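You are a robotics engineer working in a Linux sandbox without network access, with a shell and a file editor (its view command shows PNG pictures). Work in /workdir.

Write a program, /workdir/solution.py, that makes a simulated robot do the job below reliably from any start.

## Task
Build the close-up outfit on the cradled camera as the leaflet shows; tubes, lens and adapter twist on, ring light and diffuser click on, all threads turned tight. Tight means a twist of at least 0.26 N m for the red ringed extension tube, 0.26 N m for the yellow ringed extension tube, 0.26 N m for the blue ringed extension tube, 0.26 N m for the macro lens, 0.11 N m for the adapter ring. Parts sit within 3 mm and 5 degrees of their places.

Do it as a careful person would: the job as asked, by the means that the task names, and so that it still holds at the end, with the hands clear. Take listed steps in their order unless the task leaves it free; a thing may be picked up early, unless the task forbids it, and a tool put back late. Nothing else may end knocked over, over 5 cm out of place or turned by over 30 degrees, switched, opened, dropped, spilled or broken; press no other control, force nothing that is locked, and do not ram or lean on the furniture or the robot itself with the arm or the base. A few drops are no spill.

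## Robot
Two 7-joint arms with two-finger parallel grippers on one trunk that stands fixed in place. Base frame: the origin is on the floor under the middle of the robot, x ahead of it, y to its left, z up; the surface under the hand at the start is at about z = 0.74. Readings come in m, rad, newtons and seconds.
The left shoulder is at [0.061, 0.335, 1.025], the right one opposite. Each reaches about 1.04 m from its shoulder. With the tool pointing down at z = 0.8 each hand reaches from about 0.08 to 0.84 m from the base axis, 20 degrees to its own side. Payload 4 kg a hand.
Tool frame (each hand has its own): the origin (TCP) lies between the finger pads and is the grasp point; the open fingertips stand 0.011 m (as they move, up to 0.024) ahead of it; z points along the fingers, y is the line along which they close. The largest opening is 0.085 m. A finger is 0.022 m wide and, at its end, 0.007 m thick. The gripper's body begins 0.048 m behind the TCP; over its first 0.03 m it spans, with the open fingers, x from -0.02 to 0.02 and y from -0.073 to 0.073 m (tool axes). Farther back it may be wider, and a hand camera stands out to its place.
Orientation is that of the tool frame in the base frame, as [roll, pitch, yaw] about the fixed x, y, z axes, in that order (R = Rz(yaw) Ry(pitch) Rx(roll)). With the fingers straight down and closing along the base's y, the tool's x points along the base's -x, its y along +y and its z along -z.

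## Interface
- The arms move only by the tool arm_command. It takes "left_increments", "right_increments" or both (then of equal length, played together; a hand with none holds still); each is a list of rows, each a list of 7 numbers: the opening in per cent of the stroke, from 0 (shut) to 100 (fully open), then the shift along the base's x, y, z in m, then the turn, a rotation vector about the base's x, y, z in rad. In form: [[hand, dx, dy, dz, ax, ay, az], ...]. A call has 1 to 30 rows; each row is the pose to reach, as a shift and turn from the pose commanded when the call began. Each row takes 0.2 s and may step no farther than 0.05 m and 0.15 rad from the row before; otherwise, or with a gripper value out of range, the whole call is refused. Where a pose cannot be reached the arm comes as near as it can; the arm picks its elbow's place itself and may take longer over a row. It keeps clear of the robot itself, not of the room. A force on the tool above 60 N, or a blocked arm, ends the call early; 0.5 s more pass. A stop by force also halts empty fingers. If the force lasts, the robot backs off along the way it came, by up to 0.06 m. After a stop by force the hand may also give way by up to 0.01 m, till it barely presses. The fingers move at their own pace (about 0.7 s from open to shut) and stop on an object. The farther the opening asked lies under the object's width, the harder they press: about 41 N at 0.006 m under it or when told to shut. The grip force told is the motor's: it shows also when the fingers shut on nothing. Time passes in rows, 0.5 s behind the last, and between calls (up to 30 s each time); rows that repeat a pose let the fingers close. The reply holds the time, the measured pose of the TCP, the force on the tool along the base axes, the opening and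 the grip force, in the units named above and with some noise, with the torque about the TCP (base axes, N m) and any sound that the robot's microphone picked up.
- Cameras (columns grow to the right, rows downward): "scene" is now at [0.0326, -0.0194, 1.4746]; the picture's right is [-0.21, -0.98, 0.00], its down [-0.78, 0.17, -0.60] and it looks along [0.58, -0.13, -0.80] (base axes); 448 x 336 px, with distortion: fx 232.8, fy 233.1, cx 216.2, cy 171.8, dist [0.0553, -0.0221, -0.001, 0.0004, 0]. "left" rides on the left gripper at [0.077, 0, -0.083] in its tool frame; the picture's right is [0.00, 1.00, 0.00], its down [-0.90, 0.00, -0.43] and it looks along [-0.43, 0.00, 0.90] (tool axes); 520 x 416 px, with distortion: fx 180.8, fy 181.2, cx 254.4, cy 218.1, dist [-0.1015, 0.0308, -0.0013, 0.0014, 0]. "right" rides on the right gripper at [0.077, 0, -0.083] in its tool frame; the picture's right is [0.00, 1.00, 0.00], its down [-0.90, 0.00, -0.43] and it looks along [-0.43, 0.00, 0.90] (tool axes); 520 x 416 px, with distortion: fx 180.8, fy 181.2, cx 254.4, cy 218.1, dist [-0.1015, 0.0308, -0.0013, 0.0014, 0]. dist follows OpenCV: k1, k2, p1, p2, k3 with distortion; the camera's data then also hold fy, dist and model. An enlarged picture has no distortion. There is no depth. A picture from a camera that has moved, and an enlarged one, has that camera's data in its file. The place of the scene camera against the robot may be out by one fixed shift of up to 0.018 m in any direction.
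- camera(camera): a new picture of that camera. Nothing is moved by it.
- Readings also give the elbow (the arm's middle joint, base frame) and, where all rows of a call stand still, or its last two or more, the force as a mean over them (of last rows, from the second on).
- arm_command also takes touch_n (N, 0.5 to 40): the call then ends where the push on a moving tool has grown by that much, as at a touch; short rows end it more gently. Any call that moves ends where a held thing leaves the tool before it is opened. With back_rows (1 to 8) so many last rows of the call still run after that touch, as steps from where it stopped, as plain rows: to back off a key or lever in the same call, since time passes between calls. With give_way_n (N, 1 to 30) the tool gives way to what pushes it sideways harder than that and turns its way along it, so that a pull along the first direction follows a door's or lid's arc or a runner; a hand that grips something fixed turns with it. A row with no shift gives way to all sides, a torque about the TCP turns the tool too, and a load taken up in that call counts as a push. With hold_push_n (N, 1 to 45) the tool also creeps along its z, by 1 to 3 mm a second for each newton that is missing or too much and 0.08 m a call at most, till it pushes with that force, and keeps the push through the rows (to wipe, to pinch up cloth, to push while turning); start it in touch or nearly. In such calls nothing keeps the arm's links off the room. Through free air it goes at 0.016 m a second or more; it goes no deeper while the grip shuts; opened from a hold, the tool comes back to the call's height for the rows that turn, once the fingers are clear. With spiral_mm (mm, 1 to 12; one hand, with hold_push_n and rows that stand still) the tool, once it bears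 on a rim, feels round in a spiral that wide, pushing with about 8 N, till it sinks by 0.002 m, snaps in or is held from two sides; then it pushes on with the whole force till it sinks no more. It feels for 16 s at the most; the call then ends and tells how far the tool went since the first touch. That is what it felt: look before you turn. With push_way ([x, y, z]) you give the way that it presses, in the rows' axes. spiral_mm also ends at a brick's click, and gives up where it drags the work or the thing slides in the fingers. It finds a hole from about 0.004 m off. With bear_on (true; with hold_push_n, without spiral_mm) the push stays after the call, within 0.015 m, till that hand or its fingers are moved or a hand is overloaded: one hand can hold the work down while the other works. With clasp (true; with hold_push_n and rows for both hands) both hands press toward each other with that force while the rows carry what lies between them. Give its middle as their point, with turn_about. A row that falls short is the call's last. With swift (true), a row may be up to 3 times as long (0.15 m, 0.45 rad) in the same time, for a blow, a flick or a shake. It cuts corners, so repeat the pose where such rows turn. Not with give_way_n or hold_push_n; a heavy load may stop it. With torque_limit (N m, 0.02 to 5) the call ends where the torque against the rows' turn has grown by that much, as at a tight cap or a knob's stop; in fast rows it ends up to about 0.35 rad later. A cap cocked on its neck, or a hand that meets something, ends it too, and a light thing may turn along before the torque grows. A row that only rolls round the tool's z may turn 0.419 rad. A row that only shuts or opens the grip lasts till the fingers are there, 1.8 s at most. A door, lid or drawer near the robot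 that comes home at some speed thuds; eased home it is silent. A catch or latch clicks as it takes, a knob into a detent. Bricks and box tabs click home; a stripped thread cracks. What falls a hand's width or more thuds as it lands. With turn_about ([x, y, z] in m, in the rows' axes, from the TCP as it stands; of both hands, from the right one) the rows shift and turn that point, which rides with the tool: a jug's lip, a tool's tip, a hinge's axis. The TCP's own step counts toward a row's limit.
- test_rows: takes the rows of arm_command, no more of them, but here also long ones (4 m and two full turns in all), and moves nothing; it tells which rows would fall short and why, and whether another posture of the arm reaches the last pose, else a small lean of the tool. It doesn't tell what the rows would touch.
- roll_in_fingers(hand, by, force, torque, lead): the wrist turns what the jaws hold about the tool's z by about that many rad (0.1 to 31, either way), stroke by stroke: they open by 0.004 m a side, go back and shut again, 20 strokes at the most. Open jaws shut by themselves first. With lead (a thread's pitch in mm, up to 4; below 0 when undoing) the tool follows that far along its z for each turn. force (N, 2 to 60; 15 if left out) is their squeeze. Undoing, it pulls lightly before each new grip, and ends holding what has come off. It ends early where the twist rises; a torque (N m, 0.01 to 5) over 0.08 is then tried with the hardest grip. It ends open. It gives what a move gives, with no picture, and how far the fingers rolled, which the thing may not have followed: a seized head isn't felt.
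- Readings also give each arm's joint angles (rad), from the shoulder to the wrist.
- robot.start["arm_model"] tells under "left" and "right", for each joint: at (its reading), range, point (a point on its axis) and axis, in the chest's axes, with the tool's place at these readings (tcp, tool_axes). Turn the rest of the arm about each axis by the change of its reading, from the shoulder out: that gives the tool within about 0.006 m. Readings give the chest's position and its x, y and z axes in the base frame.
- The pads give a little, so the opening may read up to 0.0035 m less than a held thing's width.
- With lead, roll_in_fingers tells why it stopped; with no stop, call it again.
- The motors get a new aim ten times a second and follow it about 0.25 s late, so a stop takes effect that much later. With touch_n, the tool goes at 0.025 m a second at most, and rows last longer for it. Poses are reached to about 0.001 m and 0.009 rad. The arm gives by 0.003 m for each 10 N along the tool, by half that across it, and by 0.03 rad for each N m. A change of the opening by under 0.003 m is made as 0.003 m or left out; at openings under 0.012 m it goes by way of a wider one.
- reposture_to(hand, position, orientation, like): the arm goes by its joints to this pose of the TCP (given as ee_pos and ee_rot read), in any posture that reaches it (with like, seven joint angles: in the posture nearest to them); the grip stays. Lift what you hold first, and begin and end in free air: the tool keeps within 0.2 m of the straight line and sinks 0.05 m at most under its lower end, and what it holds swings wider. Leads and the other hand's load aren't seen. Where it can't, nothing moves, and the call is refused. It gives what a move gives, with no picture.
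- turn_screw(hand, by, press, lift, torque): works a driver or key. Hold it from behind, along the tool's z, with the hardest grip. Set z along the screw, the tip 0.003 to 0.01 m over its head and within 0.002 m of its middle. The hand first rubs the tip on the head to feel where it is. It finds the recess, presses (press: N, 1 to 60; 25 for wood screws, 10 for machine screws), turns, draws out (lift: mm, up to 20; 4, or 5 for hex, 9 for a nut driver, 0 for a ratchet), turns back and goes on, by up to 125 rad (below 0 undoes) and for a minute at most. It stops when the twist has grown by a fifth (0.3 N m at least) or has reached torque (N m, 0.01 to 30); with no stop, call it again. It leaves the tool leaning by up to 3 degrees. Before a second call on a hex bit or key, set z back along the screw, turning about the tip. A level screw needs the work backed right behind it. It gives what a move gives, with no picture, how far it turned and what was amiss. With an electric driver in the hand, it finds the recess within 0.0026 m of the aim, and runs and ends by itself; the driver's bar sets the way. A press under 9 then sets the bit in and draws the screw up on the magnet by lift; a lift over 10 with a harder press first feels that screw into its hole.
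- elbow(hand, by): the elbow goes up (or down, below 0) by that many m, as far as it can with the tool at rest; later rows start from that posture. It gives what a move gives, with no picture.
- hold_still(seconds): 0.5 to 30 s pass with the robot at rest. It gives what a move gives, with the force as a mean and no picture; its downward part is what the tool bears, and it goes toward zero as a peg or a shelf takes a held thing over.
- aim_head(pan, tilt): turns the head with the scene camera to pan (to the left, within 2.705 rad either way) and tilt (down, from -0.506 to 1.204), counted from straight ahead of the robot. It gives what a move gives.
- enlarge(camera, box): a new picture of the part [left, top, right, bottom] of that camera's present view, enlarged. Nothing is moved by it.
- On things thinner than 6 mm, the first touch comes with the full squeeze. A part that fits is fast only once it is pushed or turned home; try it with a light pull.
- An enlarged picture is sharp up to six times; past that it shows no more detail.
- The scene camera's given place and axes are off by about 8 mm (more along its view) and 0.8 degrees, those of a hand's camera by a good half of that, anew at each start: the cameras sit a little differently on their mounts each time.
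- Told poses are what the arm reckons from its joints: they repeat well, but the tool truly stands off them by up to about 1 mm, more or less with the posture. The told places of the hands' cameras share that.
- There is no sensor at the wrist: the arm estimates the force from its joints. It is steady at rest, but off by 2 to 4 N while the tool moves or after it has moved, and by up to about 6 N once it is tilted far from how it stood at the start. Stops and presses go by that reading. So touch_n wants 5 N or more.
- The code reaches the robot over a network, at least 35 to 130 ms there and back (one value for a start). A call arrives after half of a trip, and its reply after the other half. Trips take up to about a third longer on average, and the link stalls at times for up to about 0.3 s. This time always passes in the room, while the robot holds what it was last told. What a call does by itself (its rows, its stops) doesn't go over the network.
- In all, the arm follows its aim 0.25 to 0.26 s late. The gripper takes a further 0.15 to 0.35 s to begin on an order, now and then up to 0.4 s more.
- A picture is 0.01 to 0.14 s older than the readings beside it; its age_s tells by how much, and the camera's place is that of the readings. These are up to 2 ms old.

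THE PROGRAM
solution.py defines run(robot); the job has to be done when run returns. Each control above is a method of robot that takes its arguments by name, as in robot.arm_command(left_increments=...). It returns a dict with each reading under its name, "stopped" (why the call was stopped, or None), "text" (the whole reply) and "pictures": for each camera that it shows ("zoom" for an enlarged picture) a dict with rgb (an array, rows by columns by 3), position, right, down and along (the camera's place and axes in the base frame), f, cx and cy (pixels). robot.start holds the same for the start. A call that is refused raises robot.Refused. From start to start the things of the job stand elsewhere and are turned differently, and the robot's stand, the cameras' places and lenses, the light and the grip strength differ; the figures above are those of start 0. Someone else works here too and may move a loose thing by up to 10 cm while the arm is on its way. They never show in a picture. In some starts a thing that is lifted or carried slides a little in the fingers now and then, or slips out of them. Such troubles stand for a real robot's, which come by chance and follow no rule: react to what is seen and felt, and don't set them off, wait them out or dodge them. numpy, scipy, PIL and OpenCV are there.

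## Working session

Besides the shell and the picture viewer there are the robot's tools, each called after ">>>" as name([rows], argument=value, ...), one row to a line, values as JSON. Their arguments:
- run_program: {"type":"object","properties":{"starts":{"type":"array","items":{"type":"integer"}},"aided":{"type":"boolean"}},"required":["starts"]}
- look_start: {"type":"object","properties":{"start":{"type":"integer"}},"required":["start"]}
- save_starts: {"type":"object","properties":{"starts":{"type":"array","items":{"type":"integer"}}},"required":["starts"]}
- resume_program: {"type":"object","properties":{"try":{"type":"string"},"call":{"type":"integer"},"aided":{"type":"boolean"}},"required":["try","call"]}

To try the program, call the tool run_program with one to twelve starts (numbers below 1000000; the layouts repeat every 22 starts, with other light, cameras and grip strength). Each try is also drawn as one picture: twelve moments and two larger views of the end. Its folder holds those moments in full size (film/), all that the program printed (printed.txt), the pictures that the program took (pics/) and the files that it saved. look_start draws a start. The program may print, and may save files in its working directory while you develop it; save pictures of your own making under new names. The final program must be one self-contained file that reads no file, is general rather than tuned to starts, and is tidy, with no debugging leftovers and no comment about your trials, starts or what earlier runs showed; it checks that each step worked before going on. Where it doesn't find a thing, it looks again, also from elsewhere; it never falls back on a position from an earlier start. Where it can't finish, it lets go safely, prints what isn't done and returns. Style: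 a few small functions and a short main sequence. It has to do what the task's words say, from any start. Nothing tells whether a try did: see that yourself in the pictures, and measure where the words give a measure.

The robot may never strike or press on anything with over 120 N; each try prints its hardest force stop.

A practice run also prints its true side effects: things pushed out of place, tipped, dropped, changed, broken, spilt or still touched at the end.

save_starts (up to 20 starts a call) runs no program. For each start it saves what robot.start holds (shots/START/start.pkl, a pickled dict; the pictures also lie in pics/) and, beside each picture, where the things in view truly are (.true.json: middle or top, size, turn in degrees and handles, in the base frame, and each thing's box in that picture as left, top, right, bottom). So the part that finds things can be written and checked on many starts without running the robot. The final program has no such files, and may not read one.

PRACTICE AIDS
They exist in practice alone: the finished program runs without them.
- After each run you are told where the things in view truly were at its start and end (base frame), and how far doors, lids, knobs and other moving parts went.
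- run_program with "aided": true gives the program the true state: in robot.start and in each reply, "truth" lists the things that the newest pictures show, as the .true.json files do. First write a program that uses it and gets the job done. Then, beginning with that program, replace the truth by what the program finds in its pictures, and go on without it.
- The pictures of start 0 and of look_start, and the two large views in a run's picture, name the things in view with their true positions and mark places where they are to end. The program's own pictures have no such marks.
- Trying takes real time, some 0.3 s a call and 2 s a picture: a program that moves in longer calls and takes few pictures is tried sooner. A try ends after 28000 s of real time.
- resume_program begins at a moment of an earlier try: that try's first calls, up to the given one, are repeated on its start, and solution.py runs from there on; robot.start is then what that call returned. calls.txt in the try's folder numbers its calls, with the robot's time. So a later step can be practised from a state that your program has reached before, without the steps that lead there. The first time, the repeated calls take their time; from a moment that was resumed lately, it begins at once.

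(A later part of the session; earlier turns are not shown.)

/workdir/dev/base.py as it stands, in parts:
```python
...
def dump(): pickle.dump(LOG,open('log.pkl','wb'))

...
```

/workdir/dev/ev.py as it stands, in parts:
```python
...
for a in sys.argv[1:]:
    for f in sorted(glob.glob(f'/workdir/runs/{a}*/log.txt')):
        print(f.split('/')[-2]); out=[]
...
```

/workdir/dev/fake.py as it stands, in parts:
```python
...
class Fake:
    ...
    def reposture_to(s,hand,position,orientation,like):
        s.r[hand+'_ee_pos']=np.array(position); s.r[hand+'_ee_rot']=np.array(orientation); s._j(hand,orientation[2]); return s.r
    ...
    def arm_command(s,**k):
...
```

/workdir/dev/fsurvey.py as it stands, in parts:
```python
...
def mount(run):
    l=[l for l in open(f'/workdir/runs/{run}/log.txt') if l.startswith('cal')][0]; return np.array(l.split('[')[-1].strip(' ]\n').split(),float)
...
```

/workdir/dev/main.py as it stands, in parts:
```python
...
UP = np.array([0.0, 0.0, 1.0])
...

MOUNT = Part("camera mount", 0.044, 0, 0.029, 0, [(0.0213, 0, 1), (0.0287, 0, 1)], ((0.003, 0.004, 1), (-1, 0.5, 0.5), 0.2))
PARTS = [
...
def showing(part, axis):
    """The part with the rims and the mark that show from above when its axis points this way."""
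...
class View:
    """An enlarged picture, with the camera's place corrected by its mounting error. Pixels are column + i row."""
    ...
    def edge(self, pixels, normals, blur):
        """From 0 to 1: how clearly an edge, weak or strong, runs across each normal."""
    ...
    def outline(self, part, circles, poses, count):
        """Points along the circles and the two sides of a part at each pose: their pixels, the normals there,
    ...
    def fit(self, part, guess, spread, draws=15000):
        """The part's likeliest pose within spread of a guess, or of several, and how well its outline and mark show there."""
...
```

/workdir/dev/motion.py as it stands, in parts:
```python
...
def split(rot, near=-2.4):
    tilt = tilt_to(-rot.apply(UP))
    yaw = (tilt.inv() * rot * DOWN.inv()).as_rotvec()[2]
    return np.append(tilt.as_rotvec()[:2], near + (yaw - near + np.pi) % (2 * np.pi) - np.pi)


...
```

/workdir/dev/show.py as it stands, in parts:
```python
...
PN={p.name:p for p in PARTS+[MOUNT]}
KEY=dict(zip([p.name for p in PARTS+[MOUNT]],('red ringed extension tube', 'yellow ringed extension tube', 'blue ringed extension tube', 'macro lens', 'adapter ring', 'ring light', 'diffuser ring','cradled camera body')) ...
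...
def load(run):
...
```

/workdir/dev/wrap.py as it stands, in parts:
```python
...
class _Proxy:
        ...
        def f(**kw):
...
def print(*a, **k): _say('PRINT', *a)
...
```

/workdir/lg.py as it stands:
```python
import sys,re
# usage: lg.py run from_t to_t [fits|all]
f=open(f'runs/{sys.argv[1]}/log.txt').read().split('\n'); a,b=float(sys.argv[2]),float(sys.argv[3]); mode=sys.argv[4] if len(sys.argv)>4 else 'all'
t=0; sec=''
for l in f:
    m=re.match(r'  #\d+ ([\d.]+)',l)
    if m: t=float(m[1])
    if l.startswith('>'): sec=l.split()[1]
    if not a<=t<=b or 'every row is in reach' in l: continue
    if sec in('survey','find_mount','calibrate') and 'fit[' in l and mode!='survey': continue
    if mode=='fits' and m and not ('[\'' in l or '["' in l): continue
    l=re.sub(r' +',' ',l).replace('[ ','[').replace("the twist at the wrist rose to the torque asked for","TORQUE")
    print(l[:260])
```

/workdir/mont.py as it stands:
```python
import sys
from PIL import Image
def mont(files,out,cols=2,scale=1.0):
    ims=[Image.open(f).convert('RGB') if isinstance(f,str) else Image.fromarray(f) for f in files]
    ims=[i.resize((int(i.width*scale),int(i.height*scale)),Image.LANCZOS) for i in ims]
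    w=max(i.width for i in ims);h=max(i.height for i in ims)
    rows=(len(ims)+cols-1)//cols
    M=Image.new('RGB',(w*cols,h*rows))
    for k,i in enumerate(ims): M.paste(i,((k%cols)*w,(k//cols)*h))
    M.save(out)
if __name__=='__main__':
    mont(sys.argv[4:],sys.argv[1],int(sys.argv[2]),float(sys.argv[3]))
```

```bash
cd /workdir; for f in runs/*/log.txt; do n=$(grep -c "left the tool" $f); if [ $n -gt 0 ]; then echo $f; grep -m3 "^  #.*left the tool" $f | sed 's/  */ /g' | cut -c1-150; grep -m1 "^cal" $f | sed 's/  */ /g' | sed 's/.*\] \[/   mount [/'; fi; done; ls runs | wc -l; python3 lg.py 022_start16 930 1026 | grep "^ #" | cut -c1-140 | head -5; cat runs/022_start16/calls.txt | sed -n 484,490p | cut -c1-300
```

```text
runs/017_start0/log.txt
 #175 431.6 R arm_13 [ 0.4996 -0.0551 0.9997 0.0071 -0.0048 -0.593 ] F=[2.2, 0.6, -1.0] w=0.0 q=[-0.1 1.3 -1.1] ['heard: thud', 'stopped in row 12 (ri
   mount [ 0.5394 -0.1183 0.7907]
runs/017_start13/log.txt
 #207 481.3 R arm_2 [ 0.5892 -0.0183 0.9945 0.001 -0.0051 0.504 ] F=[0.1, 0.5, -1.9] w=0.0623 q=[ 0.1 1.5 -0.1] ['stopped in row 2 (right hand): the h
 #235 530.6 R arm_1 [ 0.5892 -0.0189 1.0028 0.0051 -0.0018 0.499 ] F=[2.2, 3.1, -0.1] w=0.0619 q=[ 0.1 1.5 -0.1] ['stopped in row 1 (right hand): the 
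   mount [ 0.5898 -0.0193 0.7909]
runs/017_start15/log.txt
 #226 525.0 R arm_1 [ 0.541 -0.0679 0.9606 0.0046 -0.0009 0.503 ] F=[1.6, -0.5, 2.2] w=0.0617 q=[ 0.1 1.3 -0.1] ['stopped in row 1 (right hand): the h
 #251 555.7 R arm_2 {'hold_push_n': 20} [ 0.5414 -0.0668 0.9722 0.0024 -0.0032 0.503 ] F=[0.6, -0.1, 1.0] w=0.0623 q=[ 0.1 1.3 -0.1] ['stopped in row 
 #254 560.0 R arm_1 [ 0.5409 -0.0673 1.0061 0.0037 -0.0059 0.501 ] F=[0.7, 0.1, 0.4] w=0.0617 q=[ 0.1 1.4 -0.1] ['stopped in row 1 (right hand): the h
   mount [ 0.5407 -0.0685 0.7906]
runs/017_start8/log.txt
 #202 453.2 R arm_1 [ 0.59 -0.019 0.9974 -0.0016 0.0037 0.502 ] F=[-0.1, -2.6, 0.3] w=0.0621 q=[ 0.1 1.5 -0.1] ['stopped in row 1 (right hand): the he
 #229 484.8 R arm_1 [ 0.5888 -0.0183 1.002 -0.0024 0.001 0.495 ] F=[-1.2, -2.2, -0.3] w=0.0589 q=[ 0.1 1.5 -0.1] ['stopped in row 1 (right hand): the 
   mount [ 0.5903 -0.0184 0.7914]
runs/018_start1/log.txt
 #205 472.7 R arm_1 [ 0.5412 -0.0679 0.9971 -0.0009 -0.0016 0.503 ] F=[-1.4, 0.3, -0.2] w=0.0619 q=[ 0.1 1.4 -0.1] ['stopped in row 1 (right hand): th
 #232 505.4 R arm_1 [ 0.5401 -0.0676 1.0037 0.001 -0.0052 0.497 ] F=[-1.3, -0.8, 0.8] w=0.0623 q=[ 0.1 1.4 -0.1] ['stopped in row 1 (right hand): the 
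   mount [ 0.5402 -0.0682 0.7908]
runs/018_start10/log.txt
 #220 495.7 R arm_2 [ 0.5393 0.032 0.9958 0.002 -0.0046 0.499 ] F=[-0.9, 0.7, -0.2] w=0.0612 q=[ 0.1 1.5 -0.2] ['stopped in row 2 (right hand): the he
 #247 527.9 R arm_2 [ 0.5394 0.0313 0.9974 0.0024 -0.001 0.506 ] F=[-0.5, -0.3, 0.3] w=0.0624 q=[ 0.1 1.5 -0.2] ['stopped in row 2 (right hand): the h
   mount [0.5404 0.0316 0.7917]
runs/018_start11/log.txt
 #197 453.1 R arm_1 [ 0.5405 -0.0682 0.999 -0.0022 -0.0035 0.501 ] F=[1.0, 1.5, 0.5] w=0.0612 q=[ 0.1 1.4 -0.1] ['stopped in row 1 (right hand): the h
 #224 484.5 R arm_1 [ 0.5406 -0.0679 1.0061 0.0046 -0.0009 0.499 ] F=[0.0, 0.7, 1.6] w=0.062 q=[ 0.1 1.4 -0. ] ['stopped in row 1 (right hand): the he
   mount [ 0.5403 -0.0685 0.7908]
runs/018_start12/log.txt
 #188 456.3 R arm_1 [ 0.542 -0.119 0.9602 0.0028 -0.0042 0.504 ] F=[-0.5, -0.4, 2.5] w=0.062 q=[0.1 1.2 0. ] ['stopped in row 1 (right hand): the held
 #215 490.1 R arm_1 [ 0.5397 -0.1179 1.0051 -0.0049 -0.0027 0.506 ] F=[-0.3, 0.2, 0.5] w=0.0624 q=[0.1 1.3 0. ] ['stopped in row 1 (right hand): the h
   mount [ 0.54 -0.1191 0.7907]
runs/018_start14/log.txt
 #115 236.4 R arm_13 [ 0.6139 0.0515 0.8754 0.007 -0.1592 -0.0222] F=[0.9, 1.5, 2.8] w=0.0 q=[ 0.2 1.1 -0.7] ['stopped in row 6 (right hand): the held
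 #248 543.9 R arm_1 [ 0.5411 -0.0174 0.9939 0.0027 0.0026 0.499 ] F=[-0.2, 0.9, 2.3] w=0.0619 q=[ 0.1 1.4 -0.1] ['stopped in row 1 (right hand): the h
 #276 575.1 R arm_1 [ 0.5387 -0.0171 1.0014 -0.0004 -0.0025 0.501 ] F=[0.6, 0.9, 2.7] w=0.0624 q=[ 0.1 1.4 -0.1] ['stopped in row 1 (right hand): the 
   mount [ 0.5402 -0.0189 0.7913]
runs/018_start2/log.txt
 #168 336.7 R arm_5 [ 0.5353 -0.008 0.9554 -0.3453 -0.229 -0.5979] F=[-0.6, 1.3, 3.8] w=0.0402 q=[ 0.2 1.3 -1.4] ['stopped in row 5 (right hand): the 
   mount [ 0.5404 -0.0197 0.7909]
runs/018_start3/log.txt
 #180 462.5 R arm_1 [ 0.5397 -0.169 0.9991 -0.0059 -0.0009 0.501 ] F=[-0.3, 0.4, 1.0] w=0.062 q=[0. 1.3 0.2] ['stopped in row 1 (right hand): the held
   mount [ 0.5396 -0.1702 0.7914]
runs/018_start4/log.txt
 #182 427.9 R arm_1 [ 0.5407 -0.0696 0.9985 -0.004 -0.0022 0.501 ] F=[-1.5, -1.8, 0.2] w=0.0625 q=[ 0.1 1.4 -0.1] ['stopped in row 1 (right hand): the
 #209 457.0 R arm_2 [ 0.5405 -0.0684 1.0045 -0.0004 -0.0025 0.501 ] F=[-1.2, -0.3, 1.3] w=0.0625 q=[ 0.1 1.4 -0. ] ['stopped in row 2 (right hand): th
   mount [ 0.5398 -0.0692 0.7913]
runs/018_start5/log.txt
 #184 440.3 R arm_1 [ 0.5912 -0.1687 0.9987 0.0028 -0.0019 0.503 ] F=[0.1, 0.4, 0.3] w=0.0624 q=[0.1 1.4 0.2] ['stopped in row 1 (right hand): the hel
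 #212 490.5 R arm_2 [ 0.5906 -0.1692 1.0043 -0.0034 -0.0053 0.504 ] F=[0.7, 0.6, 0.0] w=0.0624 q=[0.1 1.4 0.2] ['stopped in row 2 (right hand): the he
   mount [ 0.5898 -0.1694 0.7915]
runs/018_start6/log.txt
 #185 427.7 R arm_2 [0.5404 0.031 0.9965 0.0004 0.0002 0.503 ] F=[-1.2, -0.2, -2.0] w=0.0623 q=[ 0.1 1.5 -0.2] ['stopped in row 2 (right hand): the he
 #212 458.3 R arm_1 [ 0.5391 0.031 1.0022 -0.0059 -0.0009 0.496 ] F=[-1.3, 0.1, -0.4] w=0.0621 q=[ 0.1 1.5 -0.2] ['stopped in row 1 (right hand): the 
   mount [0.5396 0.0314 0.7912]
runs/018_start7/log.txt
 #39 73.8 R arm_12 [ 0.5195 0.0032 0.8688 -0.0002 -0.0041 -1.11 ] F=[1.5, -0.4, 2.5] w=0.0152 q=[ 0. 1.1 -1.8] ['stopped in row 10 (right hand): the h
   mount [ 0.5397 -0.0687 0.7902]
runs/018_start9/log.txt
 #60 121.1 R arm_10 [ 0.6678 -0.0526 0.8699 0.0875 -0.0252 1.3298] F=[-0.7, 2.1, 0.2] w=0.0006 q=[0.5 1.3 0.7] ['stopped in row 5 (right hand): the he
 #79 148.4 R arm_2 [ 0.6928 -0.0048 0.8504 -0.0773 -0.0681 -0.854 ] F=[-1.3, 1.6, 0.0] w=0.0163 q=[ 0.1 1.5 -1.4] ['stopped in row 2 (right hand): the
 #246 528.8 R arm_1 [ 0.5913 -0.1185 0.9944 -0.0014 -0.0008 0.502 ] F=[-1.3, 1.3, -0.8] w=0.0624 q=[0.1 1.4 0.1] ['stopped in row 1 (right hand): the 
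   mount [ 0.5902 -0.1187 0.7918]
runs/022_start16/log.txt
 #179 367.4 L repo0 [0.25 0.5796 1.0501 0.003 0.002 0.602 ] F=[1.3, -1.1, 0.4] w=0.0852 q=[-0. 1.3 0.3] ['stopped (right hand): the held thing left th
   mount [ 0.54 -0.0187 0.7914]
runs/022_start17/log.txt
 #302 646.6 R arm_2 [ 0.5408 -0.0186 1.0098 -0.0023 0.0033 0.503 ] F=[0.6, -0.7, 1.3] w=0.0547 q=[ 0.1 1.5 -0.1] ['stopped in row 2 (right hand): the 
   mount [ 0.5402 -0.0183 0.7915]
runs/022_start18/log.txt
 #263 595.9 R arm_2 [ 0.5395 -0.0682 1.0038 0.0083 -0.0034 0.503 ] F=[-0.5, -2.7, 1.2] w=0.0592 q=[ 0.1 1.4 -0. ] ['stopped in row 2 (right hand): the
   mount [ 0.5397 -0.0683 0.791 ]
runs/022_start19/log.txt
 #248 526.6 R arm_7 {'touch_n': 20} [ 0.6541 -0.1139 0.8082 0.0019 -0.0017 0.194 ] F=[-1.1, 0.6, -2.2] w=0.0 q=[ 0. 1.1 -0.2] ['stopped in row 6 (righ
   mount [ 0.5394 -0.0696 0.7912]
49
 #438 939.7 R arm_17 [0.3399 -0.3692 1.0417 0.0031 -0.251 -0.0015] F=[-2.3, -0.2, 2.3] w=0.0852 q=[0.2 1. -0.1] 
 #444 950.7 R arm_11 [0.6524 -0.4788 0.8547 0.2318 -0.4613 0.1969] F=[-1.7, 0.8, 2.2] w=0.0852 q=[-1.2 0.9 1.5] 
 #446 952.0 R arm_1 [0.6524 -0.4791 0.8553 0.2318 -0.4613 0.1969] F=[-2.5, 1.0, 2.0] w=0.0852 q=[-1.2 0.9 1.5] 
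 #447 953.0 R arm_2 [0.6299 -0.4897 0.8983 0.2312 -0.463 0.1933] F=[-1.8, 1.2, 1.9] w=0.0852 q=[-1.1 0.9 1.4] 
 #448 956.3 R arm_13 [0.5401 -0.0187 0.9878 -0.0056 0.0026 0.503 ] F=[-1.2, 1.6, 0.2] w=0.0852 q=[-0.5 1.5 0.2] 
484 1020.9 s arm_command
485 1024.2 s arm_command
486 1025.2 s arm_command
487 1025.9 s arm_command
488 1026.7 s arm_command
489 1027.6 s arm_command
490 1028.7 s arm_command
```

```bash
cd /workdir; python3 dev/show.py 3 0.8 022_start16:57,58,77,150,153,170; python3 - <<'E'
import sys; sys.path.insert(0,'dev')
from show import *
L=load('022_start16')
for i,l in enumerate(L):
    if l['t']>880 and l['t']<960: print(i,l['t'],l['pic']['position'].round(2),l['pic']['rgb'].shape,round(l['pic']['f']))
E
```

```text
146 886.7 [0.61 0.02 1.07] (417, 520, 3) 644
147 889.0 [0.49 0.06 1.14] (417, 520, 3) 398
148 889.0 [0.49 0.06 1.14] (417, 520, 3) 398
149 889.0 [0.49 0.06 1.14] (417, 520, 3) 347
150 889.0 [0.49 0.06 1.14] (417, 520, 3) 346
151 898.4 [ 0.49 -0.14  1.14] (417, 520, 3) 399
152 898.4 [ 0.49 -0.14  1.14] (417, 520, 3) 396
153 898.4 [ 0.49 -0.14  1.14] (417, 520, 3) 346
154 898.4 [ 0.49 -0.14  1.14] (417, 520, 3) 342
155 907.6 [ 0.31 -0.02  1.14] (417, 520, 3) 398
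156 907.6 [ 0.31 -0.02  1.14] (417, 520, 3) 396
157 907.6 [ 0.31 -0.02  1.14] (417, 520, 3) 346
158 907.6 [ 0.31 -0.02  1.14] (417, 520, 3) 344
159 917.8 [ 0.56 -0.04  1.14] (417, 520, 3) 398
160 917.8 [ 0.55 -0.04  1.14] (417, 520, 3) 397
161 917.8 [ 0.55 -0.04  1.14] (417, 520, 3) 346
162 917.8 [ 0.55 -0.04  1.14] (417, 520, 3) 344
163 928.1 [0.38 0.27 1.14] (417, 520, 3) 396
164 928.1 [0.38 0.27 1.14] (417, 520, 3) 392
165 928.1 [0.38 0.27 1.14] (417, 520, 3) 344
166 928.1 [0.38 0.27 1.14] (417, 520, 3) 341
167 939.7 [ 0.39 -0.37  1.14] (417, 520, 3) 398
168 939.7 [ 0.39 -0.37  1.14] (417, 520, 3) 397
169 939.7 [ 0.39 -0.37  1.14] (417, 520, 3) 346
170 939.7 [ 0.39 -0.37  1.14] (417, 520, 3) 345
171 950.7 [ 0.68 -0.49  0.96] (417, 520, 3) 764
172 956.3 [0.61 0.02 1.07] (417, 520, 3) 647
173 958.5 [0.49 0.06 1.14] (417, 520, 3) 398
174 958.5 [0.49 0.06 1.14] (417, 520, 3) 398
175 958.5 [0.49 0.06 1.14] (417, 520, 3) 346
176 958.5 [0.49 0.06 1.14] (417, 520, 3) 345
```

```bash
cd /workdir; python3 dev/show.py 3 1.0 022_start16:57,58,147,149,159,161
```

```text
(no output)
```

View /workdir/pics/a.png

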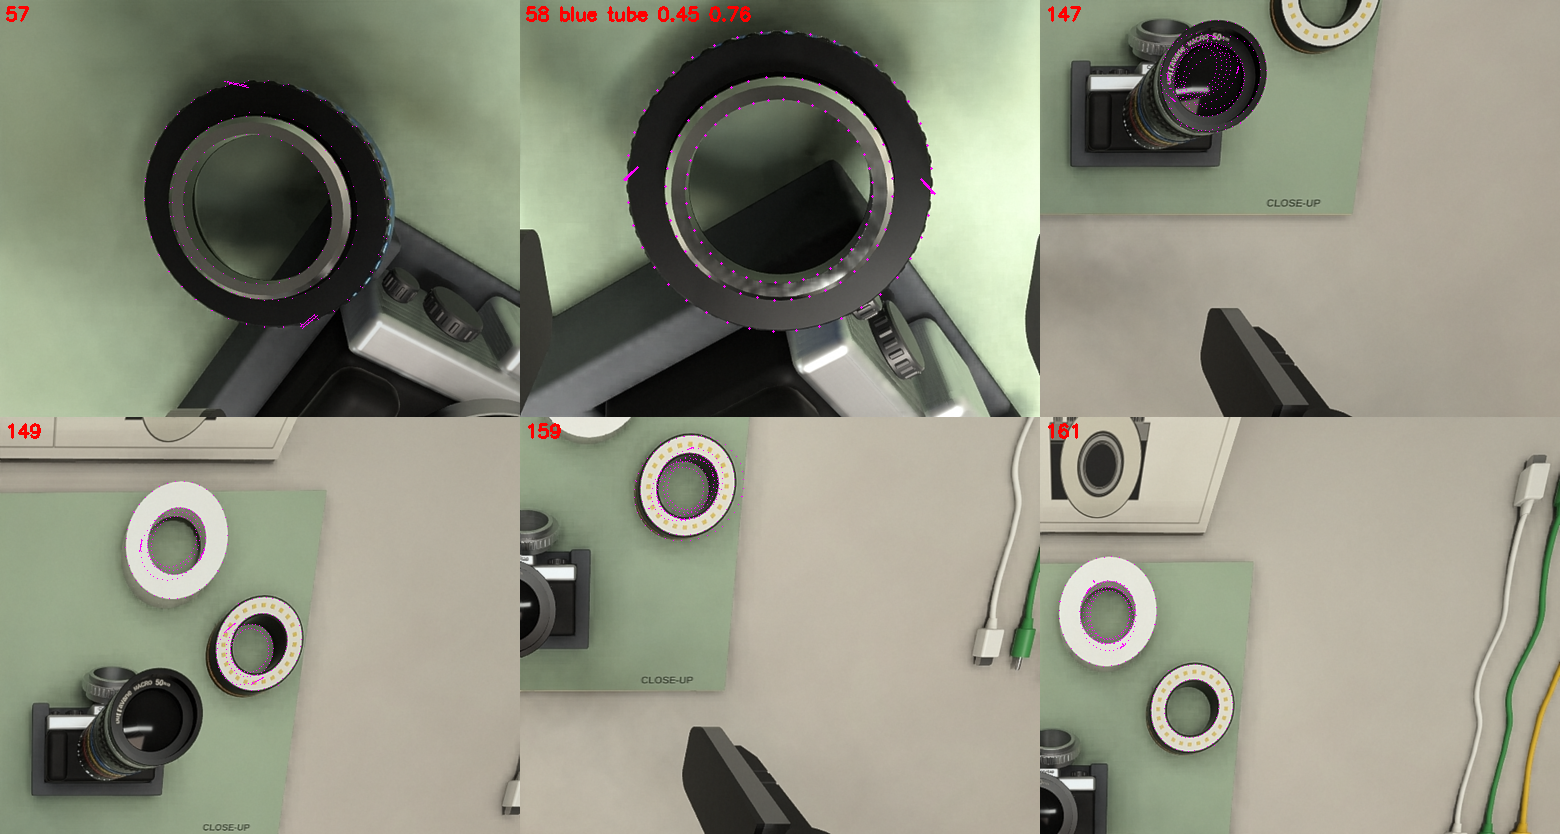

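```bash
cd /workdir; cp dev/main.py dev/old/main_v3b.py; cat > solution.py <<'E'
import numpy as np
def run(robot):
    r = robot.start
    print(r['right_joint angles'], r['right_elbow'], r['right_ee_pos'])
    print([j['range'] for j in robot.start['arm_model']['right']['joints']] if 'arm_model' in r and 'joints' in r['arm_model']['right'] else list(r))
    for k in range(2):
        r = robot.elbow(hand='right', by=0.3)
        print(r['t'], r['right_joint angles'], r['right_elbow'], r['right_ee_pos'], r['right_ee_rot'], r['stopped'], [l for l in r['text'].split('\n') if not l.startswith(('left', 'right_'))])
    r = robot.arm_command(right_increments=[[100, -0.02*i, 0.02*i, 0.01*i, 0, 0, 0] for i in range(1, 8)])
    print(r['t'], r['right_joint angles'], r['right_elbow'], r['right_ee_pos'], r['right_ee_rot'], r['stopped'], [l for l in r['text'].split('\n') if not l.startswith(('left', 'right_'))])
    for k in range(2):
        r = robot.elbow(hand='right', by=0.3)
        print(r['t'], r['right_joint angles'], r['right_elbow'], r['right_ee_pos'], r['right_ee_rot'], r['stopped'], [l for l in r['text'].split('\n') if not l.startswith(('left', 'right_'))])
E
grep -n "" runs/022_start16/calls.txt | sed -n 1,3p
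```

```text
1:1 7.0 s reposture_to
2:2 14.8 s reposture_to
3:3 17.2 s arm_command
```

>>> resume_program(try="022_start16", call=485, aided=true)

```text
start 16: the program ran to its end; ended at 1028 s after 5 calls; force stops 0; side effects: none; picture: runs/023_start16/film.png
truly, at the start (base frame, m): red ringed extension tube middle [0.528, 0.172, 0.768], turned -171.0 degrees; yellow ringed extension tube middle [0.747, 0.043, 0.76], turned 82.0 degrees; blue ringed extension tube middle [0.623, 0.153, 0.757], turned 67.0 degrees; macro lens middle [0.516, -0.131, 0.778], turned -1.0 degrees; adapter ring middle [0.645, -0.04, 0.758], turned -90.0 degrees; ring light middle [0.64, -0.167, 0.756], turned -90.0 degrees; diffuser ring middle [0.727, -0.08, 0.756], turned -90.0 degrees; cradled camera body middle [0.547, -0.015, 0.774], turned -90.0 degrees; close-up work board middle [0.615, -0.015, 0.755], turned -90.0 degrees; blue plug middle [0.5, 0.46, 0.746], turned -90.0 degrees; white plug middle [0.5, -0.48, 0.745], turned -90.0 degrees; red plug middle [0.5, 0.5, 0.746], turned -90.0 degrees; blue lead middle [0.67, 0.46, 0.743]; green plug middle [0.497, -0.514, 0.746], turned -90.0 degrees; white lead middle [0.67, -0.48, 0.743]; red lead middle [0.67, 0.5, 0.743]
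truly, at the end (base frame, m): red ringed extension tube middle [0.54, -0.019, 0.807], turned 124.0 degrees; yellow ringed extension tube middle [0.54, -0.019, 0.835], turned 17.0 degrees; blue ringed extension tube middle [0.54, -0.019, 0.852], turned 13.0 degrees; macro lens middle [0.54, -0.019, 0.886], turned -58.0 degrees; adapter ring middle [0.602, -0.025, 0.773], turned -113.0 degrees; ring light middle [0.64, -0.167, 0.756], turned -90.0 degrees; diffuser ring middle [0.727, -0.08, 0.756], turned -90.0 degrees; cradled camera body middle [0.547, -0.015, 0.774], turned -90.0 degrees; close-up work board middle [0.615, -0.015, 0.755], turned -90.0 degrees; close-up leaflet middle [0.904, 0.033, 0.873], turned -91.0 degrees; red plug middle [0.5, 0.5, 0.746], turned -90.0 degrees; blue plug middle [0.5, 0.46, 0.746], turned -90.0 degrees
1, 1.667, -0.641] [0.4189, -0.3471, 1.2437] [0.5556, -0.0547, 0.9823]
['stopped', 'text', 't', 'left_ee_pos', 'left_ee_rot', 'left_force', 'left_moment', 'left_width', 'left_finger_force', 'left_joint angles', 'left_elbow', 'right_ee_pos', 'right_ee_rot', 'right_force', 'right_moment', 'right_width', 'right_finger_force', 'right_joint angles', 'right_elbow', 'right hand out of reach, approached as far as the arm can', "right joints allow a turn about the tool's z of", 'chest position', 'chest axes', 'head pan, tilt', 'truth', 'pictures', 'arm_model']
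1025.1 [3.06, -1.038, 1.641, 1.19, 1.051, 1.665, -0.641] [0.4189, -0.348, 1.244] [0.5557, -0.0551, 0.982] [-3.119, -0.032, 0.483] None ['t: 1025.1', 'right hand out of reach, approached as far as the arm can: row 1', 'chest position: [0.0, 0.0, 1.0247]', 'chest axes: [[1.0, 0.0, 0.0], [0.0, 1.0, 0.0], [0.0, 0.0, 1.0]]', 'head pan, tilt: [-0.108, 0.927]']
1025.9 [3.06, -1.037, 1.641, 1.19, 1.051, 1.665, -0.641] [0.4189, -0.348, 1.244] [0.5557, -0.0551, 0.9821] [-3.119, -0.032, 0.483] None ['t: 1025.9', 'right hand out of reach, approached as far as the arm can: row 1', 'chest position: [0.0, 0.0, 1.0247]', 'chest axes: [[1.0, 0.0, 0.0], [0.0, 1.0, 0.0], [0.0, 0.0, 1.0]]', 'head pan, tilt: [-0.108, 0.927]']
1026.7 [3.061, -1.033, 1.641, 1.19, 1.047, 1.669, -0.644] [0.418, -0.347, 1.2459] [0.5538, -0.0539, 0.9844] [-3.119, -0.032, 0.483] None ['t: 1026.7', 'right hand out of reach, approached as far as the arm can: row 1 (row 1: joint 1 at its end (1 is at the shoulder); short by 0.027 m and 0.0 rad)', "right joints allow a turn about the tool's z of: [2.443, -3.665]", 'chest position: [0.0, 0.0, 1.0247]', 'chest axes: [[1.0, 0.0, 0.0], [0.0, 1.0, 0.0], [0.0, 0.0, 1.0]]', 'head pan, tilt: [-0.108, 0.927]']
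1027.5 [3.061, -1.033, 1.641, 1.19, 1.047, 1.667, -0.644] [0.4182, -0.3472, 1.245] [0.5539, -0.0539, 0.9842] [-3.119, -0.032, 0.483] None ['t: 1027.5', 'right hand out of reach, approached as far as the arm can: row 1', 'chest position: [0.0, 0.0, 1.0247]', 'chest axes: [[1.0, 0.0, 0.0], [0.0, 1.0, 0.0], [0.0, 0.0, 1.0]]', 'head pan, tilt: [-0.108, 0.927]']
1028.4 [3.061, -1.033, 1.641, 1.19, 1.047, 1.667, -0.644] [0.418, -0.3471, 1.2459] [0.5539, -0.0539, 0.9842] [-3.119, -0.032, 0.483] None ['t: 1028.4', 'right hand out of reach, approached as far as the arm can: row 1', 'chest position: [0.0, 0.0, 1.0247]', 'chest axes: [[1.0, 0.0, 0.0], [0.0, 1.0, 0.0], [0.0, 0.0, 1.0]]', 'head pan, tilt: [-0.108, 0.927]']
```

```bash
cd /workdir; cat > solution.py <<'E'
import numpy as np
def show(r): print(r['t'], r['right_joint angles'], r['right_elbow'], r['right_ee_pos'], r['right_ee_rot'], r['stopped'], [l[:150] for l in r['text'].split('\n') if not l.startswith(('left', 'right_', 'chest', 'head', 't:'))])
def run(robot):
    r = robot.start
    d = np.array([0.42, -0.25, 1.05]) - r['right_ee_pos']
    show(robot.arm_command(right_increments=[[100, *(d*i/8), 0, 0, 0] for i in range(1, 9)]))
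    for p in ([0.42, -0.25, 1.05], [0.25, -0.58, 1.05], [0.42, -0.25, 1.05]):
        try: show(robot.reposture_to(hand='right', position=p, orientation=[np.pi, 0, 0.3], like=[0.2, 0.35, -0.3, 1.5, 0.1, 1.3, -0.3]))
        except robot.Refused as e: print('refused', e)
E
```

```text
(no output)
```

>>> resume_program(try="022_start16", call=485)

```text
start 16: the program ran to its end; ended at 1042 s after 4 calls; force stops 0; side effects: none; picture: runs/024_start16/film.png
truly, at the start (base frame, m): red ringed extension tube middle [0.528, 0.172, 0.768], turned -171.0 degrees; yellow ringed extension tube middle [0.747, 0.043, 0.76], turned 82.0 degrees; blue ringed extension tube middle [0.623, 0.153, 0.757], turned 67.0 degrees; macro lens middle [0.516, -0.131, 0.778], turned -1.0 degrees; adapter ring middle [0.645, -0.04, 0.758], turned -90.0 degrees; ring light middle [0.64, -0.167, 0.756], turned -90.0 degrees; diffuser ring middle [0.727, -0.08, 0.756], turned -90.0 degrees; cradled camera body middle [0.547, -0.015, 0.774], turned -90.0 degrees; close-up work board middle [0.615, -0.015, 0.755], turned -90.0 degrees; blue plug middle [0.5, 0.46, 0.746], turned -90.0 degrees; white plug middle [0.5, -0.48, 0.745], turned -90.0 degrees; red plug middle [0.5, 0.5, 0.746], turned -90.0 degrees; blue lead middle [0.67, 0.46, 0.743]; green plug middle [0.497, -0.514, 0.746], turned -90.0 degrees; white lead middle [0.67, -0.48, 0.743]; red lead middle [0.67, 0.5, 0.743]
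truly, at the end (base frame, m): red ringed extension tube middle [0.54, -0.019, 0.807], turned 124.0 degrees; yellow ringed extension tube middle [0.54, -0.019, 0.835], turned 17.0 degrees; blue ringed extension tube middle [0.54, -0.019, 0.852], turned 13.0 degrees; macro lens middle [0.54, -0.019, 0.886], turned -58.0 degrees; adapter ring middle [0.602, -0.025, 0.773], turned -113.0 degrees; ring light middle [0.64, -0.167, 0.756], turned -90.0 degrees; diffuser ring middle [0.727, -0.08, 0.756], turned -90.0 degrees; cradled camera body middle [0.547, -0.015, 0.774], turned -90.0 degrees; white plug middle [0.5, -0.48, 0.745], turned -90.0 degrees; red plug middle [0.5, 0.5, 0.746], turned -90.0 degrees; blue plug middle [0.5, 0.46, 0.746], turned -90.0 degrees; green plug middle [0.497, -0.514, 0.746], turned -90.0 degrees; close-up work board middle [0.615, -0.015, 0.755], turned -90.0 degrees; yellow plug middle [0.489, -0.551, 0.747], turned -90.0 degrees
1026.4 [2.347, -0.846, 1.222, 1.728, 0.796, 1.679, -0.646] [0.285, -0.545, 1.3082] [0.4196, -0.252, 1.0504] [-3.121, -0.036, 0.482] None ["right joints allow a turn about the tool's z of: [3.142, -4.014]"]
1033.2 [-0.024, 0.169, -0.284, 1.667, 0.051, 1.314, 0.035] [0.1289, -0.3371, 1.44] [0.4202, -0.2503, 1.0502] [3.14, 0.002, 0.306] None []
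1037.6 [1.101, -0.775, 1.147, 1.847, 0.695, 1.651, 0.278] [-0.0629, -0.593, 1.33] [0.2499, -0.5798, 1.0499] [3.14, -0.002, 0.302] None []
1042.0 [-0.038, 0.171, -0.307, 1.667, 0.059, 1.312, 0.017] [0.1299, -0.3381, 1.4399] [0.4203, -0.25, 1.05] [3.136, 0.0, 0.298] None []
```

```bash
cd /workdir; cat dev/fsurvey.py | head -40; cat > dev/lean.py <<'E'
import sys,time; sys.path.insert(0,'/workdir/dev')
from show import *
def leanings(part, mount, side):
    poses=[]
    for way, tilt in product(np.arange(24)*np.pi/12, (0.4,0.7,1.0)):
        out=np.array([np.cos(way),np.sin(way),0])
        axis=side*(out*np.sin(tilt)+UP*np.cos(tilt))
        middle=mount+np.clip(out*0.1,[-0.057,-0.08,0],[0.065,0.088,0])+UP*(-0.0435+part.radius*np.sin(tilt)+part.height/2*np.cos(tilt)-0.003)
        poses.append(np.r_[middle+axis*part.height/2,axis])
    return poses
if __name__=='__main__':
  L=load('022_start16'); mount=np.array([0.54,-0.0187,0.7914])
  for name,t0,t1 in (('blue tube',306,345),('adapter ring',887,940),('yellow tube',210,230),('red tube',20,70)):
    part=PN[name]; print(name)
    for i,l in enumerate(L):
        if not t0<l['t']<t1 or l['pic']['f']>500: continue
        v=View(l['pic'],l['error']); c=np.array(l['truth'][KEY[name]]['centre'])
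        q=(mount-[0,0,.02]-v.eye)@v.axes; px=v.middle+v.f*(q[0]+1j*q[1])/q[2]
        if not(0<px.real<520 and 0<px.imag<417): continue
        q=(c-v.eye)@v.axes; px=v.middle+v.f*(q[0]+1j*q[1])/q[2]
        s=f"  {i} {l['pic']['position'][:2]-mount[:2]} inview={30<px.real<490 and 30<px.imag<387}"
        for side in 1,-1:
            p,o,m=v.fit(part,leanings(part,mount,side),np.array([.022,.022,.008,.45,.45,.3]),60000)
            s+=f" | {o:.2f} {m:.2f} err={((p[:3]-p[3:]*part.height/2-c)*1000).round()} {np.degrees(np.arccos(p[5])):.0f}"
        print(s,'| old',[(round(f[4][1]*f[4][2],2)) for f in l['fits'] if f[0]==name])
E
export OMP_NUM_THREADS=1 OPENBLAS_NUM_THREADS=1; time python3 dev/lean.py
```

```text
import sys; sys.path.insert(0,'/workdir/dev')
from fallen import *
def mount(run):
    l=[l for l in open(f'/workdir/runs/{run}/log.txt') if l.startswith('cal')][0]; return np.array(l.split('[')[-1].strip(' ]\n').split(),float)
def job(run):
    L=load(run); m=mount(run); R=[]; T=L[-1]['truth']
    tiles=[[x,y,-.046] for x in ((-.08,.18) if run<'021' else (-.04,.16)) for y in ((-.19,.19) if run<'021' else (-.15,.15))]
    for k,l in enumerate(L[-12:-4]):
        v=View(l['pic'],l['error']); tile=m+tiles[k%4]
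        for p in PARTS:
            t=T[KEY[p.name]]; c0=np.array(t['centre'])
            if t['tilt']<45: continue
            inside=(abs(c0-tile)[:2]<[.13,.19]).all()
            for w,g in ways(p,tile).items():
                t0=time.time(); pose,q,mk=v.fit(p,g,np.array([.14,.2,.008,*((.45,.45,.2) if w!='side' else (.2,.2,.2))]),60000)
                c=pose[:3]-pose[3:]*p.height/2; d={n:np.hypot(*(c-T[KEY[n]]['centre'])[:2]) for n in KEY}; near=min(d,key=d.get)
                R.append((run,k,p.name,kind(t['tilt']),w,inside,near if d[near]<.03 else '-',d[p.name]*1000,q,mk,time.time()-t0))
    return R
if __name__=='__main__':
    cv2.setNumThreads(1)
    with Pool(2) as P: R=sum(P.map(job,sys.argv[1:]),[])
    pickle.dump(R,open('/tmp/fs.pkl','wb'))
    for n in PN:
        for w in 'inv','side':
            r=[x for x in R if x[2]==n and x[3]==w==x[4] and x[5]]
            if r: print(n,w,'true:',' '.join(f'{x[8]*x[9]:.2f}' if x[7]<12 else f'(miss {x[7]:.0f})' for x in r))
        for w in 'up','inv','side':
            r=sorted([x for x in R if x[2]==n and x[4]==w and (x[6]!=n or x[3]!=w)],key=lambda x:-x[8]*x[9])
            if r: print('     ',w,'false:',' '.join(f'{x[8]*x[9]:.2f}{x[6][:4]}' for x in r[:6]),'| free:',' '.join([f'{x[8]*x[9]:.2f}' for x in r if x[6]=='-'][:4]),f'{np.mean([x[-1] for x in r]):.1f}s')
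blue tube
  46 [-0.05  0.08] inview=False | 0.29 1.00 err=[ 1. -4. -5.] 26 | 0.32 0.62 err=[-1.  1.  8.] 154 | old [np.float32(0.15), np.float32(0.39), np.float32(0.36)]
  48 [-0.05  0.08] inview=False | 0.33 1.00 err=[-1. -2.  0.] 25 | 0.36 0.75 err=[-1.  0.  6.] 152 | old [np.float32(0.0), np.float32(0.16), np.float32(0.26)]
  49 [-0.05  0.08] inview=True | 0.50 1.00 err=[-2. -2.  5.] 25 | 0.53 1.00 err=[-0.  1.  5.] 152 | old [np.float32(0.43), np.float32(0.46), np.float32(0.19)]
  53 [-0.05  0.08] inview=False | 0.28 1.00 err=[ 0. -3. -2.] 27 | 0.31 0.62 err=[-2.  1.  9.] 155 | old [np.float32(0.01), np.float32(0.38), np.float32(0.39)]
  55 [-0.05  0.08] inview=False | 0.35 1.00 err=[-1. -2.  1.] 25 | 0.35 1.00 err=[ 0. -4. -3.] 137 | old [np.float32(0.0), np.float32(0.22), np.float32(0.3)]
  56 [-0.05  0.08] inview=True | 0.49 1.00 err=[-2. -2.  4.] 25 | 0.53 1.00 err=[-1.  0.  6.] 152 | old [np.float32(0.44), np.float32(0.46), np.float32(0.18)]
adapter ring
  147 [-0.05  0.08] inview=True | 0.36 0.81 err=[-21. -78.  -3.] 70 | 0.26 0.99 err=[ -1. -90.  -5.] 125 | old [np.float32(0.11), np.float32(0.1)]
  149 [-0.05  0.08] inview=True | 0.39 0.82 err=[-24. -77.  -1.] 70 | 0.31 1.00 err=[ 13. -89. -11.] 120 | old [np.float32(0.34), np.float32(0.29)]
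  150 [-0.05  0.08] inview=False | 0.28 0.86 err=[-45.  70.   2.] 76 | 0.20 0.95 err=[-44.  75.  -3.] 104 | old [np.float32(0.12), np.float32(0.18)]
  152 [-0.05 -0.12] inview=True | 0.35 1.00 err=[-103.   71.    2.] 67 | 0.38 0.90 err=[ 2.  0. -1.] 126 | old [np.float32(0.15), np.float32(0.09)]
  154 [-0.05 -0.12] inview=True | 0.47 0.67 err=[-31. 106.   7.] 75 | 0.38 0.87 err=[ 5.  2. -7.] 126 | old [np.float32(0.33), np.float32(0.32)]
  157 [-0.23  0.  ] inview=True | 0.30 0.80 err=[11.  7.  7.] 48 | 0.29 0.94 err=[  7. -93. -11.] 120 | old [np.float32(0.23), np.float32(0.22)]
  158 [-0.23  0.  ] inview=True | 0.39 1.00 err=[-69.  68.   9.] 72 | 0.37 0.85 err=[-49. -50.  -5.] 104 | old [np.float32(0.16), np.float32(0.13)]
  159 [ 0.02 -0.02] inview=False | 0.39 1.00 err=[-133.  -34.   -1.] 76 | 0.50 1.00 err=[-137.  -56.   -0.] 104 | old [np.float32(0.31), np.float32(0.25)]
  160 [ 0.01 -0.02] inview=True | 0.74 1.00 err=[-74.  76.   2.] 76 | 0.45 1.00 err=[-140.  -33.  -10.] 104 | old [np.float32(0.14), np.float32(0.14)]
  161 [ 0.01 -0.02] inview=False | 0.30 0.99 err=[-44. -47.  13.] 76 | 0.30 1.00 err=[ 17. -85.   3.] 106 | old [np.float32(0.41), np.float32(0.35)]
  162 [ 0.01 -0.02] inview=True | 0.62 1.00 err=[-44.  66.   8.] 75 | 0.43 0.91 err=[ 1.  1. -1.] 125 | old [np.float32(0.43), np.float32(0.34)]
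  165 [-0.16  0.29] inview=True | 0.46 0.99 err=[-10.  18.   7.] 56 | 0.46 0.97 err=[ 0.  5. -2.] 113 | old [np.float32(0.16), np.float32(0.18)]
  170 [-0.15 -0.35] inview=True | 0.41 1.00 err=[ 7. -4.  0.] 66 | 0.43 1.00 err=[ 6. -6.  1.] 118 | old [np.float32(0.36), np.float32(0.26)]
yellow tube
  34 [-0.05  0.08] inview=False | 0.28 0.41 err=[-137. -166.    5.] 35 | 0.27 0.78 err=[-228. -155.   -3.] 115 | old [np.float32(0.0), np.float32(0.39), np.float32(0.0)]
  36 [-0.05  0.08] inview=True | 0.31 0.59 err=[-143. -158.   16.] 58 | 0.28 0.79 err=[-229. -149.    3.] 122 | old [np.float32(0.31), np.float32(0.28), np.float32(0.29)]
  37 [-0.05  0.08] inview=True | 0.22 0.00 err=[-217.    5.   20.] 76 | 0.27 0.36 err=[-205.    0.   20.] 105 | old [np.float32(0.63), np.float32(0.28), np.float32(0.31)]
red tube
  3 [-0.02 -0.15] inview=False | 0.39 0.00 err=[ -13. -295.   11.] 34 | 0.23 0.62 err=[  -7. -288.   -6.] 134 | old []
  11 [-0.05  0.08] inview=False | 0.44 0.00 err=[ -10. -305.    1.] 2 | 0.23 0.85 err=[  -2. -271.    3.] 128 | old [np.float32(0.0), np.float32(0.4), np.float32(0.0)]
  13 [-0.05  0.08] inview=False | 0.42 0.00 err=[ 111. -200.    2.] 14 | 0.23 1.00 err=[ -10. -292.   17.] 160 | old [np.float32(0.0), np.float32(0.24), np.float32(0.0)]
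  14 [-0.05  0.08] inview=True | 0.18 0.00 err=[  -3. -125.   26.] 68 | 0.15 0.34 err=[ -16. -138.   10.] 112 | old [np.float32(0.0), np.float32(0.26), np.float32(0.0)]
real	0m24.001s
user	0m22.001s
sys	0m2.739s
```

```bash
cd /workdir; cat > dev/round.py <<'E'
import sys,time,glob; sys.path.insert(0,'/workdir/dev')
from show import *
from multiprocessing import Pool
WAYS=np.exp(1j*np.arange(8)*np.pi/4)
def allround(v,part,pose,k):
    part=showing(part,pose[3:])
    pixels,normals,weights=v.outline(part,part.rims,pose[None],64)
    e=v.edge(pixels,normals,0.8)*weights; n2=normals**2
    A,B,C,D=e.sum(),(e*n2).sum(),weights.sum(),(weights*n2).sum()
    return ((A+(B*WAYS).real)/(C*(1+k)+(D*WAYS).real)).min()*(1+k)
def job(run):
    L=load(run); R=[]
    for i,l in enumerate(L):
        if not l['fits']: continue
        v=View(l['pic'],l['error'])
        for name,g,s,d,(pose,q,m) in l['fits']:
            if name=='camera mount' or KEY[name] not in l['truth']: continue
            p=PN[name]; c=pose[:3]-pose[3:]*p.height/2; T=l['truth']; t=T[KEY[name]]
            dist={n:np.hypot(*(c-T[KEY[n]]['centre'])[:2]) for n in KEY if KEY[n] in T}; near=min(dist,key=dist.get)
            tilt=np.degrees(np.arccos(pose[5]))
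            ok=dist[name]<.012 and abs(c[2]-t['centre'][2])<.015
            kind='true' if ok and abs(tilt-t['tilt'])<20 else 'flip' if ok else 'other' if dist[near]<.03 and near!='camera mount' else 'false'
            R.append((run,i,name,'survey' if d==60000 else 'close',kind,'up' if g[5]>.7 else 'inv' if g[5]<-.7 else 'side',q,m,*[allround(v,p,pose,k) for k in (0.0,0.2,0.5)]))
    return R
if __name__=='__main__':
    cv2.setNumThreads(1)
    runs=[r.split('/')[-1] for a in sys.argv[1:] for r in sorted(glob.glob(f'/workdir/runs/{a}*'))]
    with Pool(2) as P: R=sum(P.map(job,runs),[])
    pickle.dump(R,open('/tmp/round.pkl','wb'))
    for mode in 'survey','close':
      for cls in 'up','inv','side':
        for kind in 'true','false','other':
            r=np.array([[x[6]*x[7],x[8]*x[7],x[9]*x[7],x[10]*x[7]] for x in R if x[3]==mode and x[4]==kind and x[5]==cls])
            if len(r): print(mode,cls,kind,len(r),*[np.percentile(r[:,j],[5,25,50] if kind=='true' else [75,95,100]) for j in range(4)])
E
export OMP_NUM_THREADS=1 OPENBLAS_NUM_THREADS=1; time python3 dev/round.py 022 021 020 019 018_start1 018_start2 018_start9
```

```text
survey up true 441 [0.36 0.6  0.69] [0.28 0.56 0.64] [0.28 0.56 0.63] [0.27 0.55 0.63]
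survey up false 697 [0.23 0.39 0.56] [0.18 0.36 0.48] [0.18 0.35 0.47] [0.18 0.35 0.46]
survey up other 781 [0.27 0.37 0.57] [0.21 0.33 0.54] [0.21 0.33 0.52] [0.21 0.33 0.51]
survey inv true 22 [0.36 0.39 0.41] [0.31 0.35 0.39] [0.29 0.35 0.38] [0.28 0.34 0.37]
survey inv false 78 [0.22 0.41 0.43] [0.12 0.36 0.39] [0.12 0.36 0.39] [0.12 0.36 0.39]
survey inv other 70 [0.38 0.41 0.48] [0.34 0.39 0.45] [0.34 0.39 0.46] [0.34 0.38 0.45]
survey side false 75 [0.35 0.5  0.57] [0.   0.14 0.19] [0.   0.05 0.08] [0.   0.04 0.06]
survey side other 28 [0.2  0.24 0.29] [0.05 0.15 0.22] [0.01 0.1  0.15] [0.01 0.06 0.14]
close up true 468 [0.32 0.54 0.62] [0.28 0.48 0.56] [0.28 0.48 0.56] [0.28 0.48 0.56]
close up false 20 [0.17 0.24 0.25] [0.13 0.22 0.22] [0.12 0.21 0.22] [0.12 0.21 0.23]
close up other 10 [0.   0.13 0.23] [0.   0.11 0.2 ] [0.   0.11 0.2 ] [0.   0.11 0.19]
close inv true 10 [0.34 0.36 0.46] [0.32 0.34 0.42] [0.31 0.34 0.42] [0.3  0.33 0.42]
close inv false 3 [0.13 0.13 0.13] [0.03 0.03 0.03] [0.03 0.03 0.03] [0.02 0.03 0.03]
close inv other 3 [0.19 0.26 0.28] [0.09 0.11 0.11] [0.07 0.08 0.08] [0.07 0.07 0.07]
close side false 10 [0.3  0.43 0.48] [0.08 0.11 0.13] [0.04 0.05 0.06] [0.03 0.04 0.04]
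real	0m18.176s
user	0m28.401s
sys	0m2.884s
```

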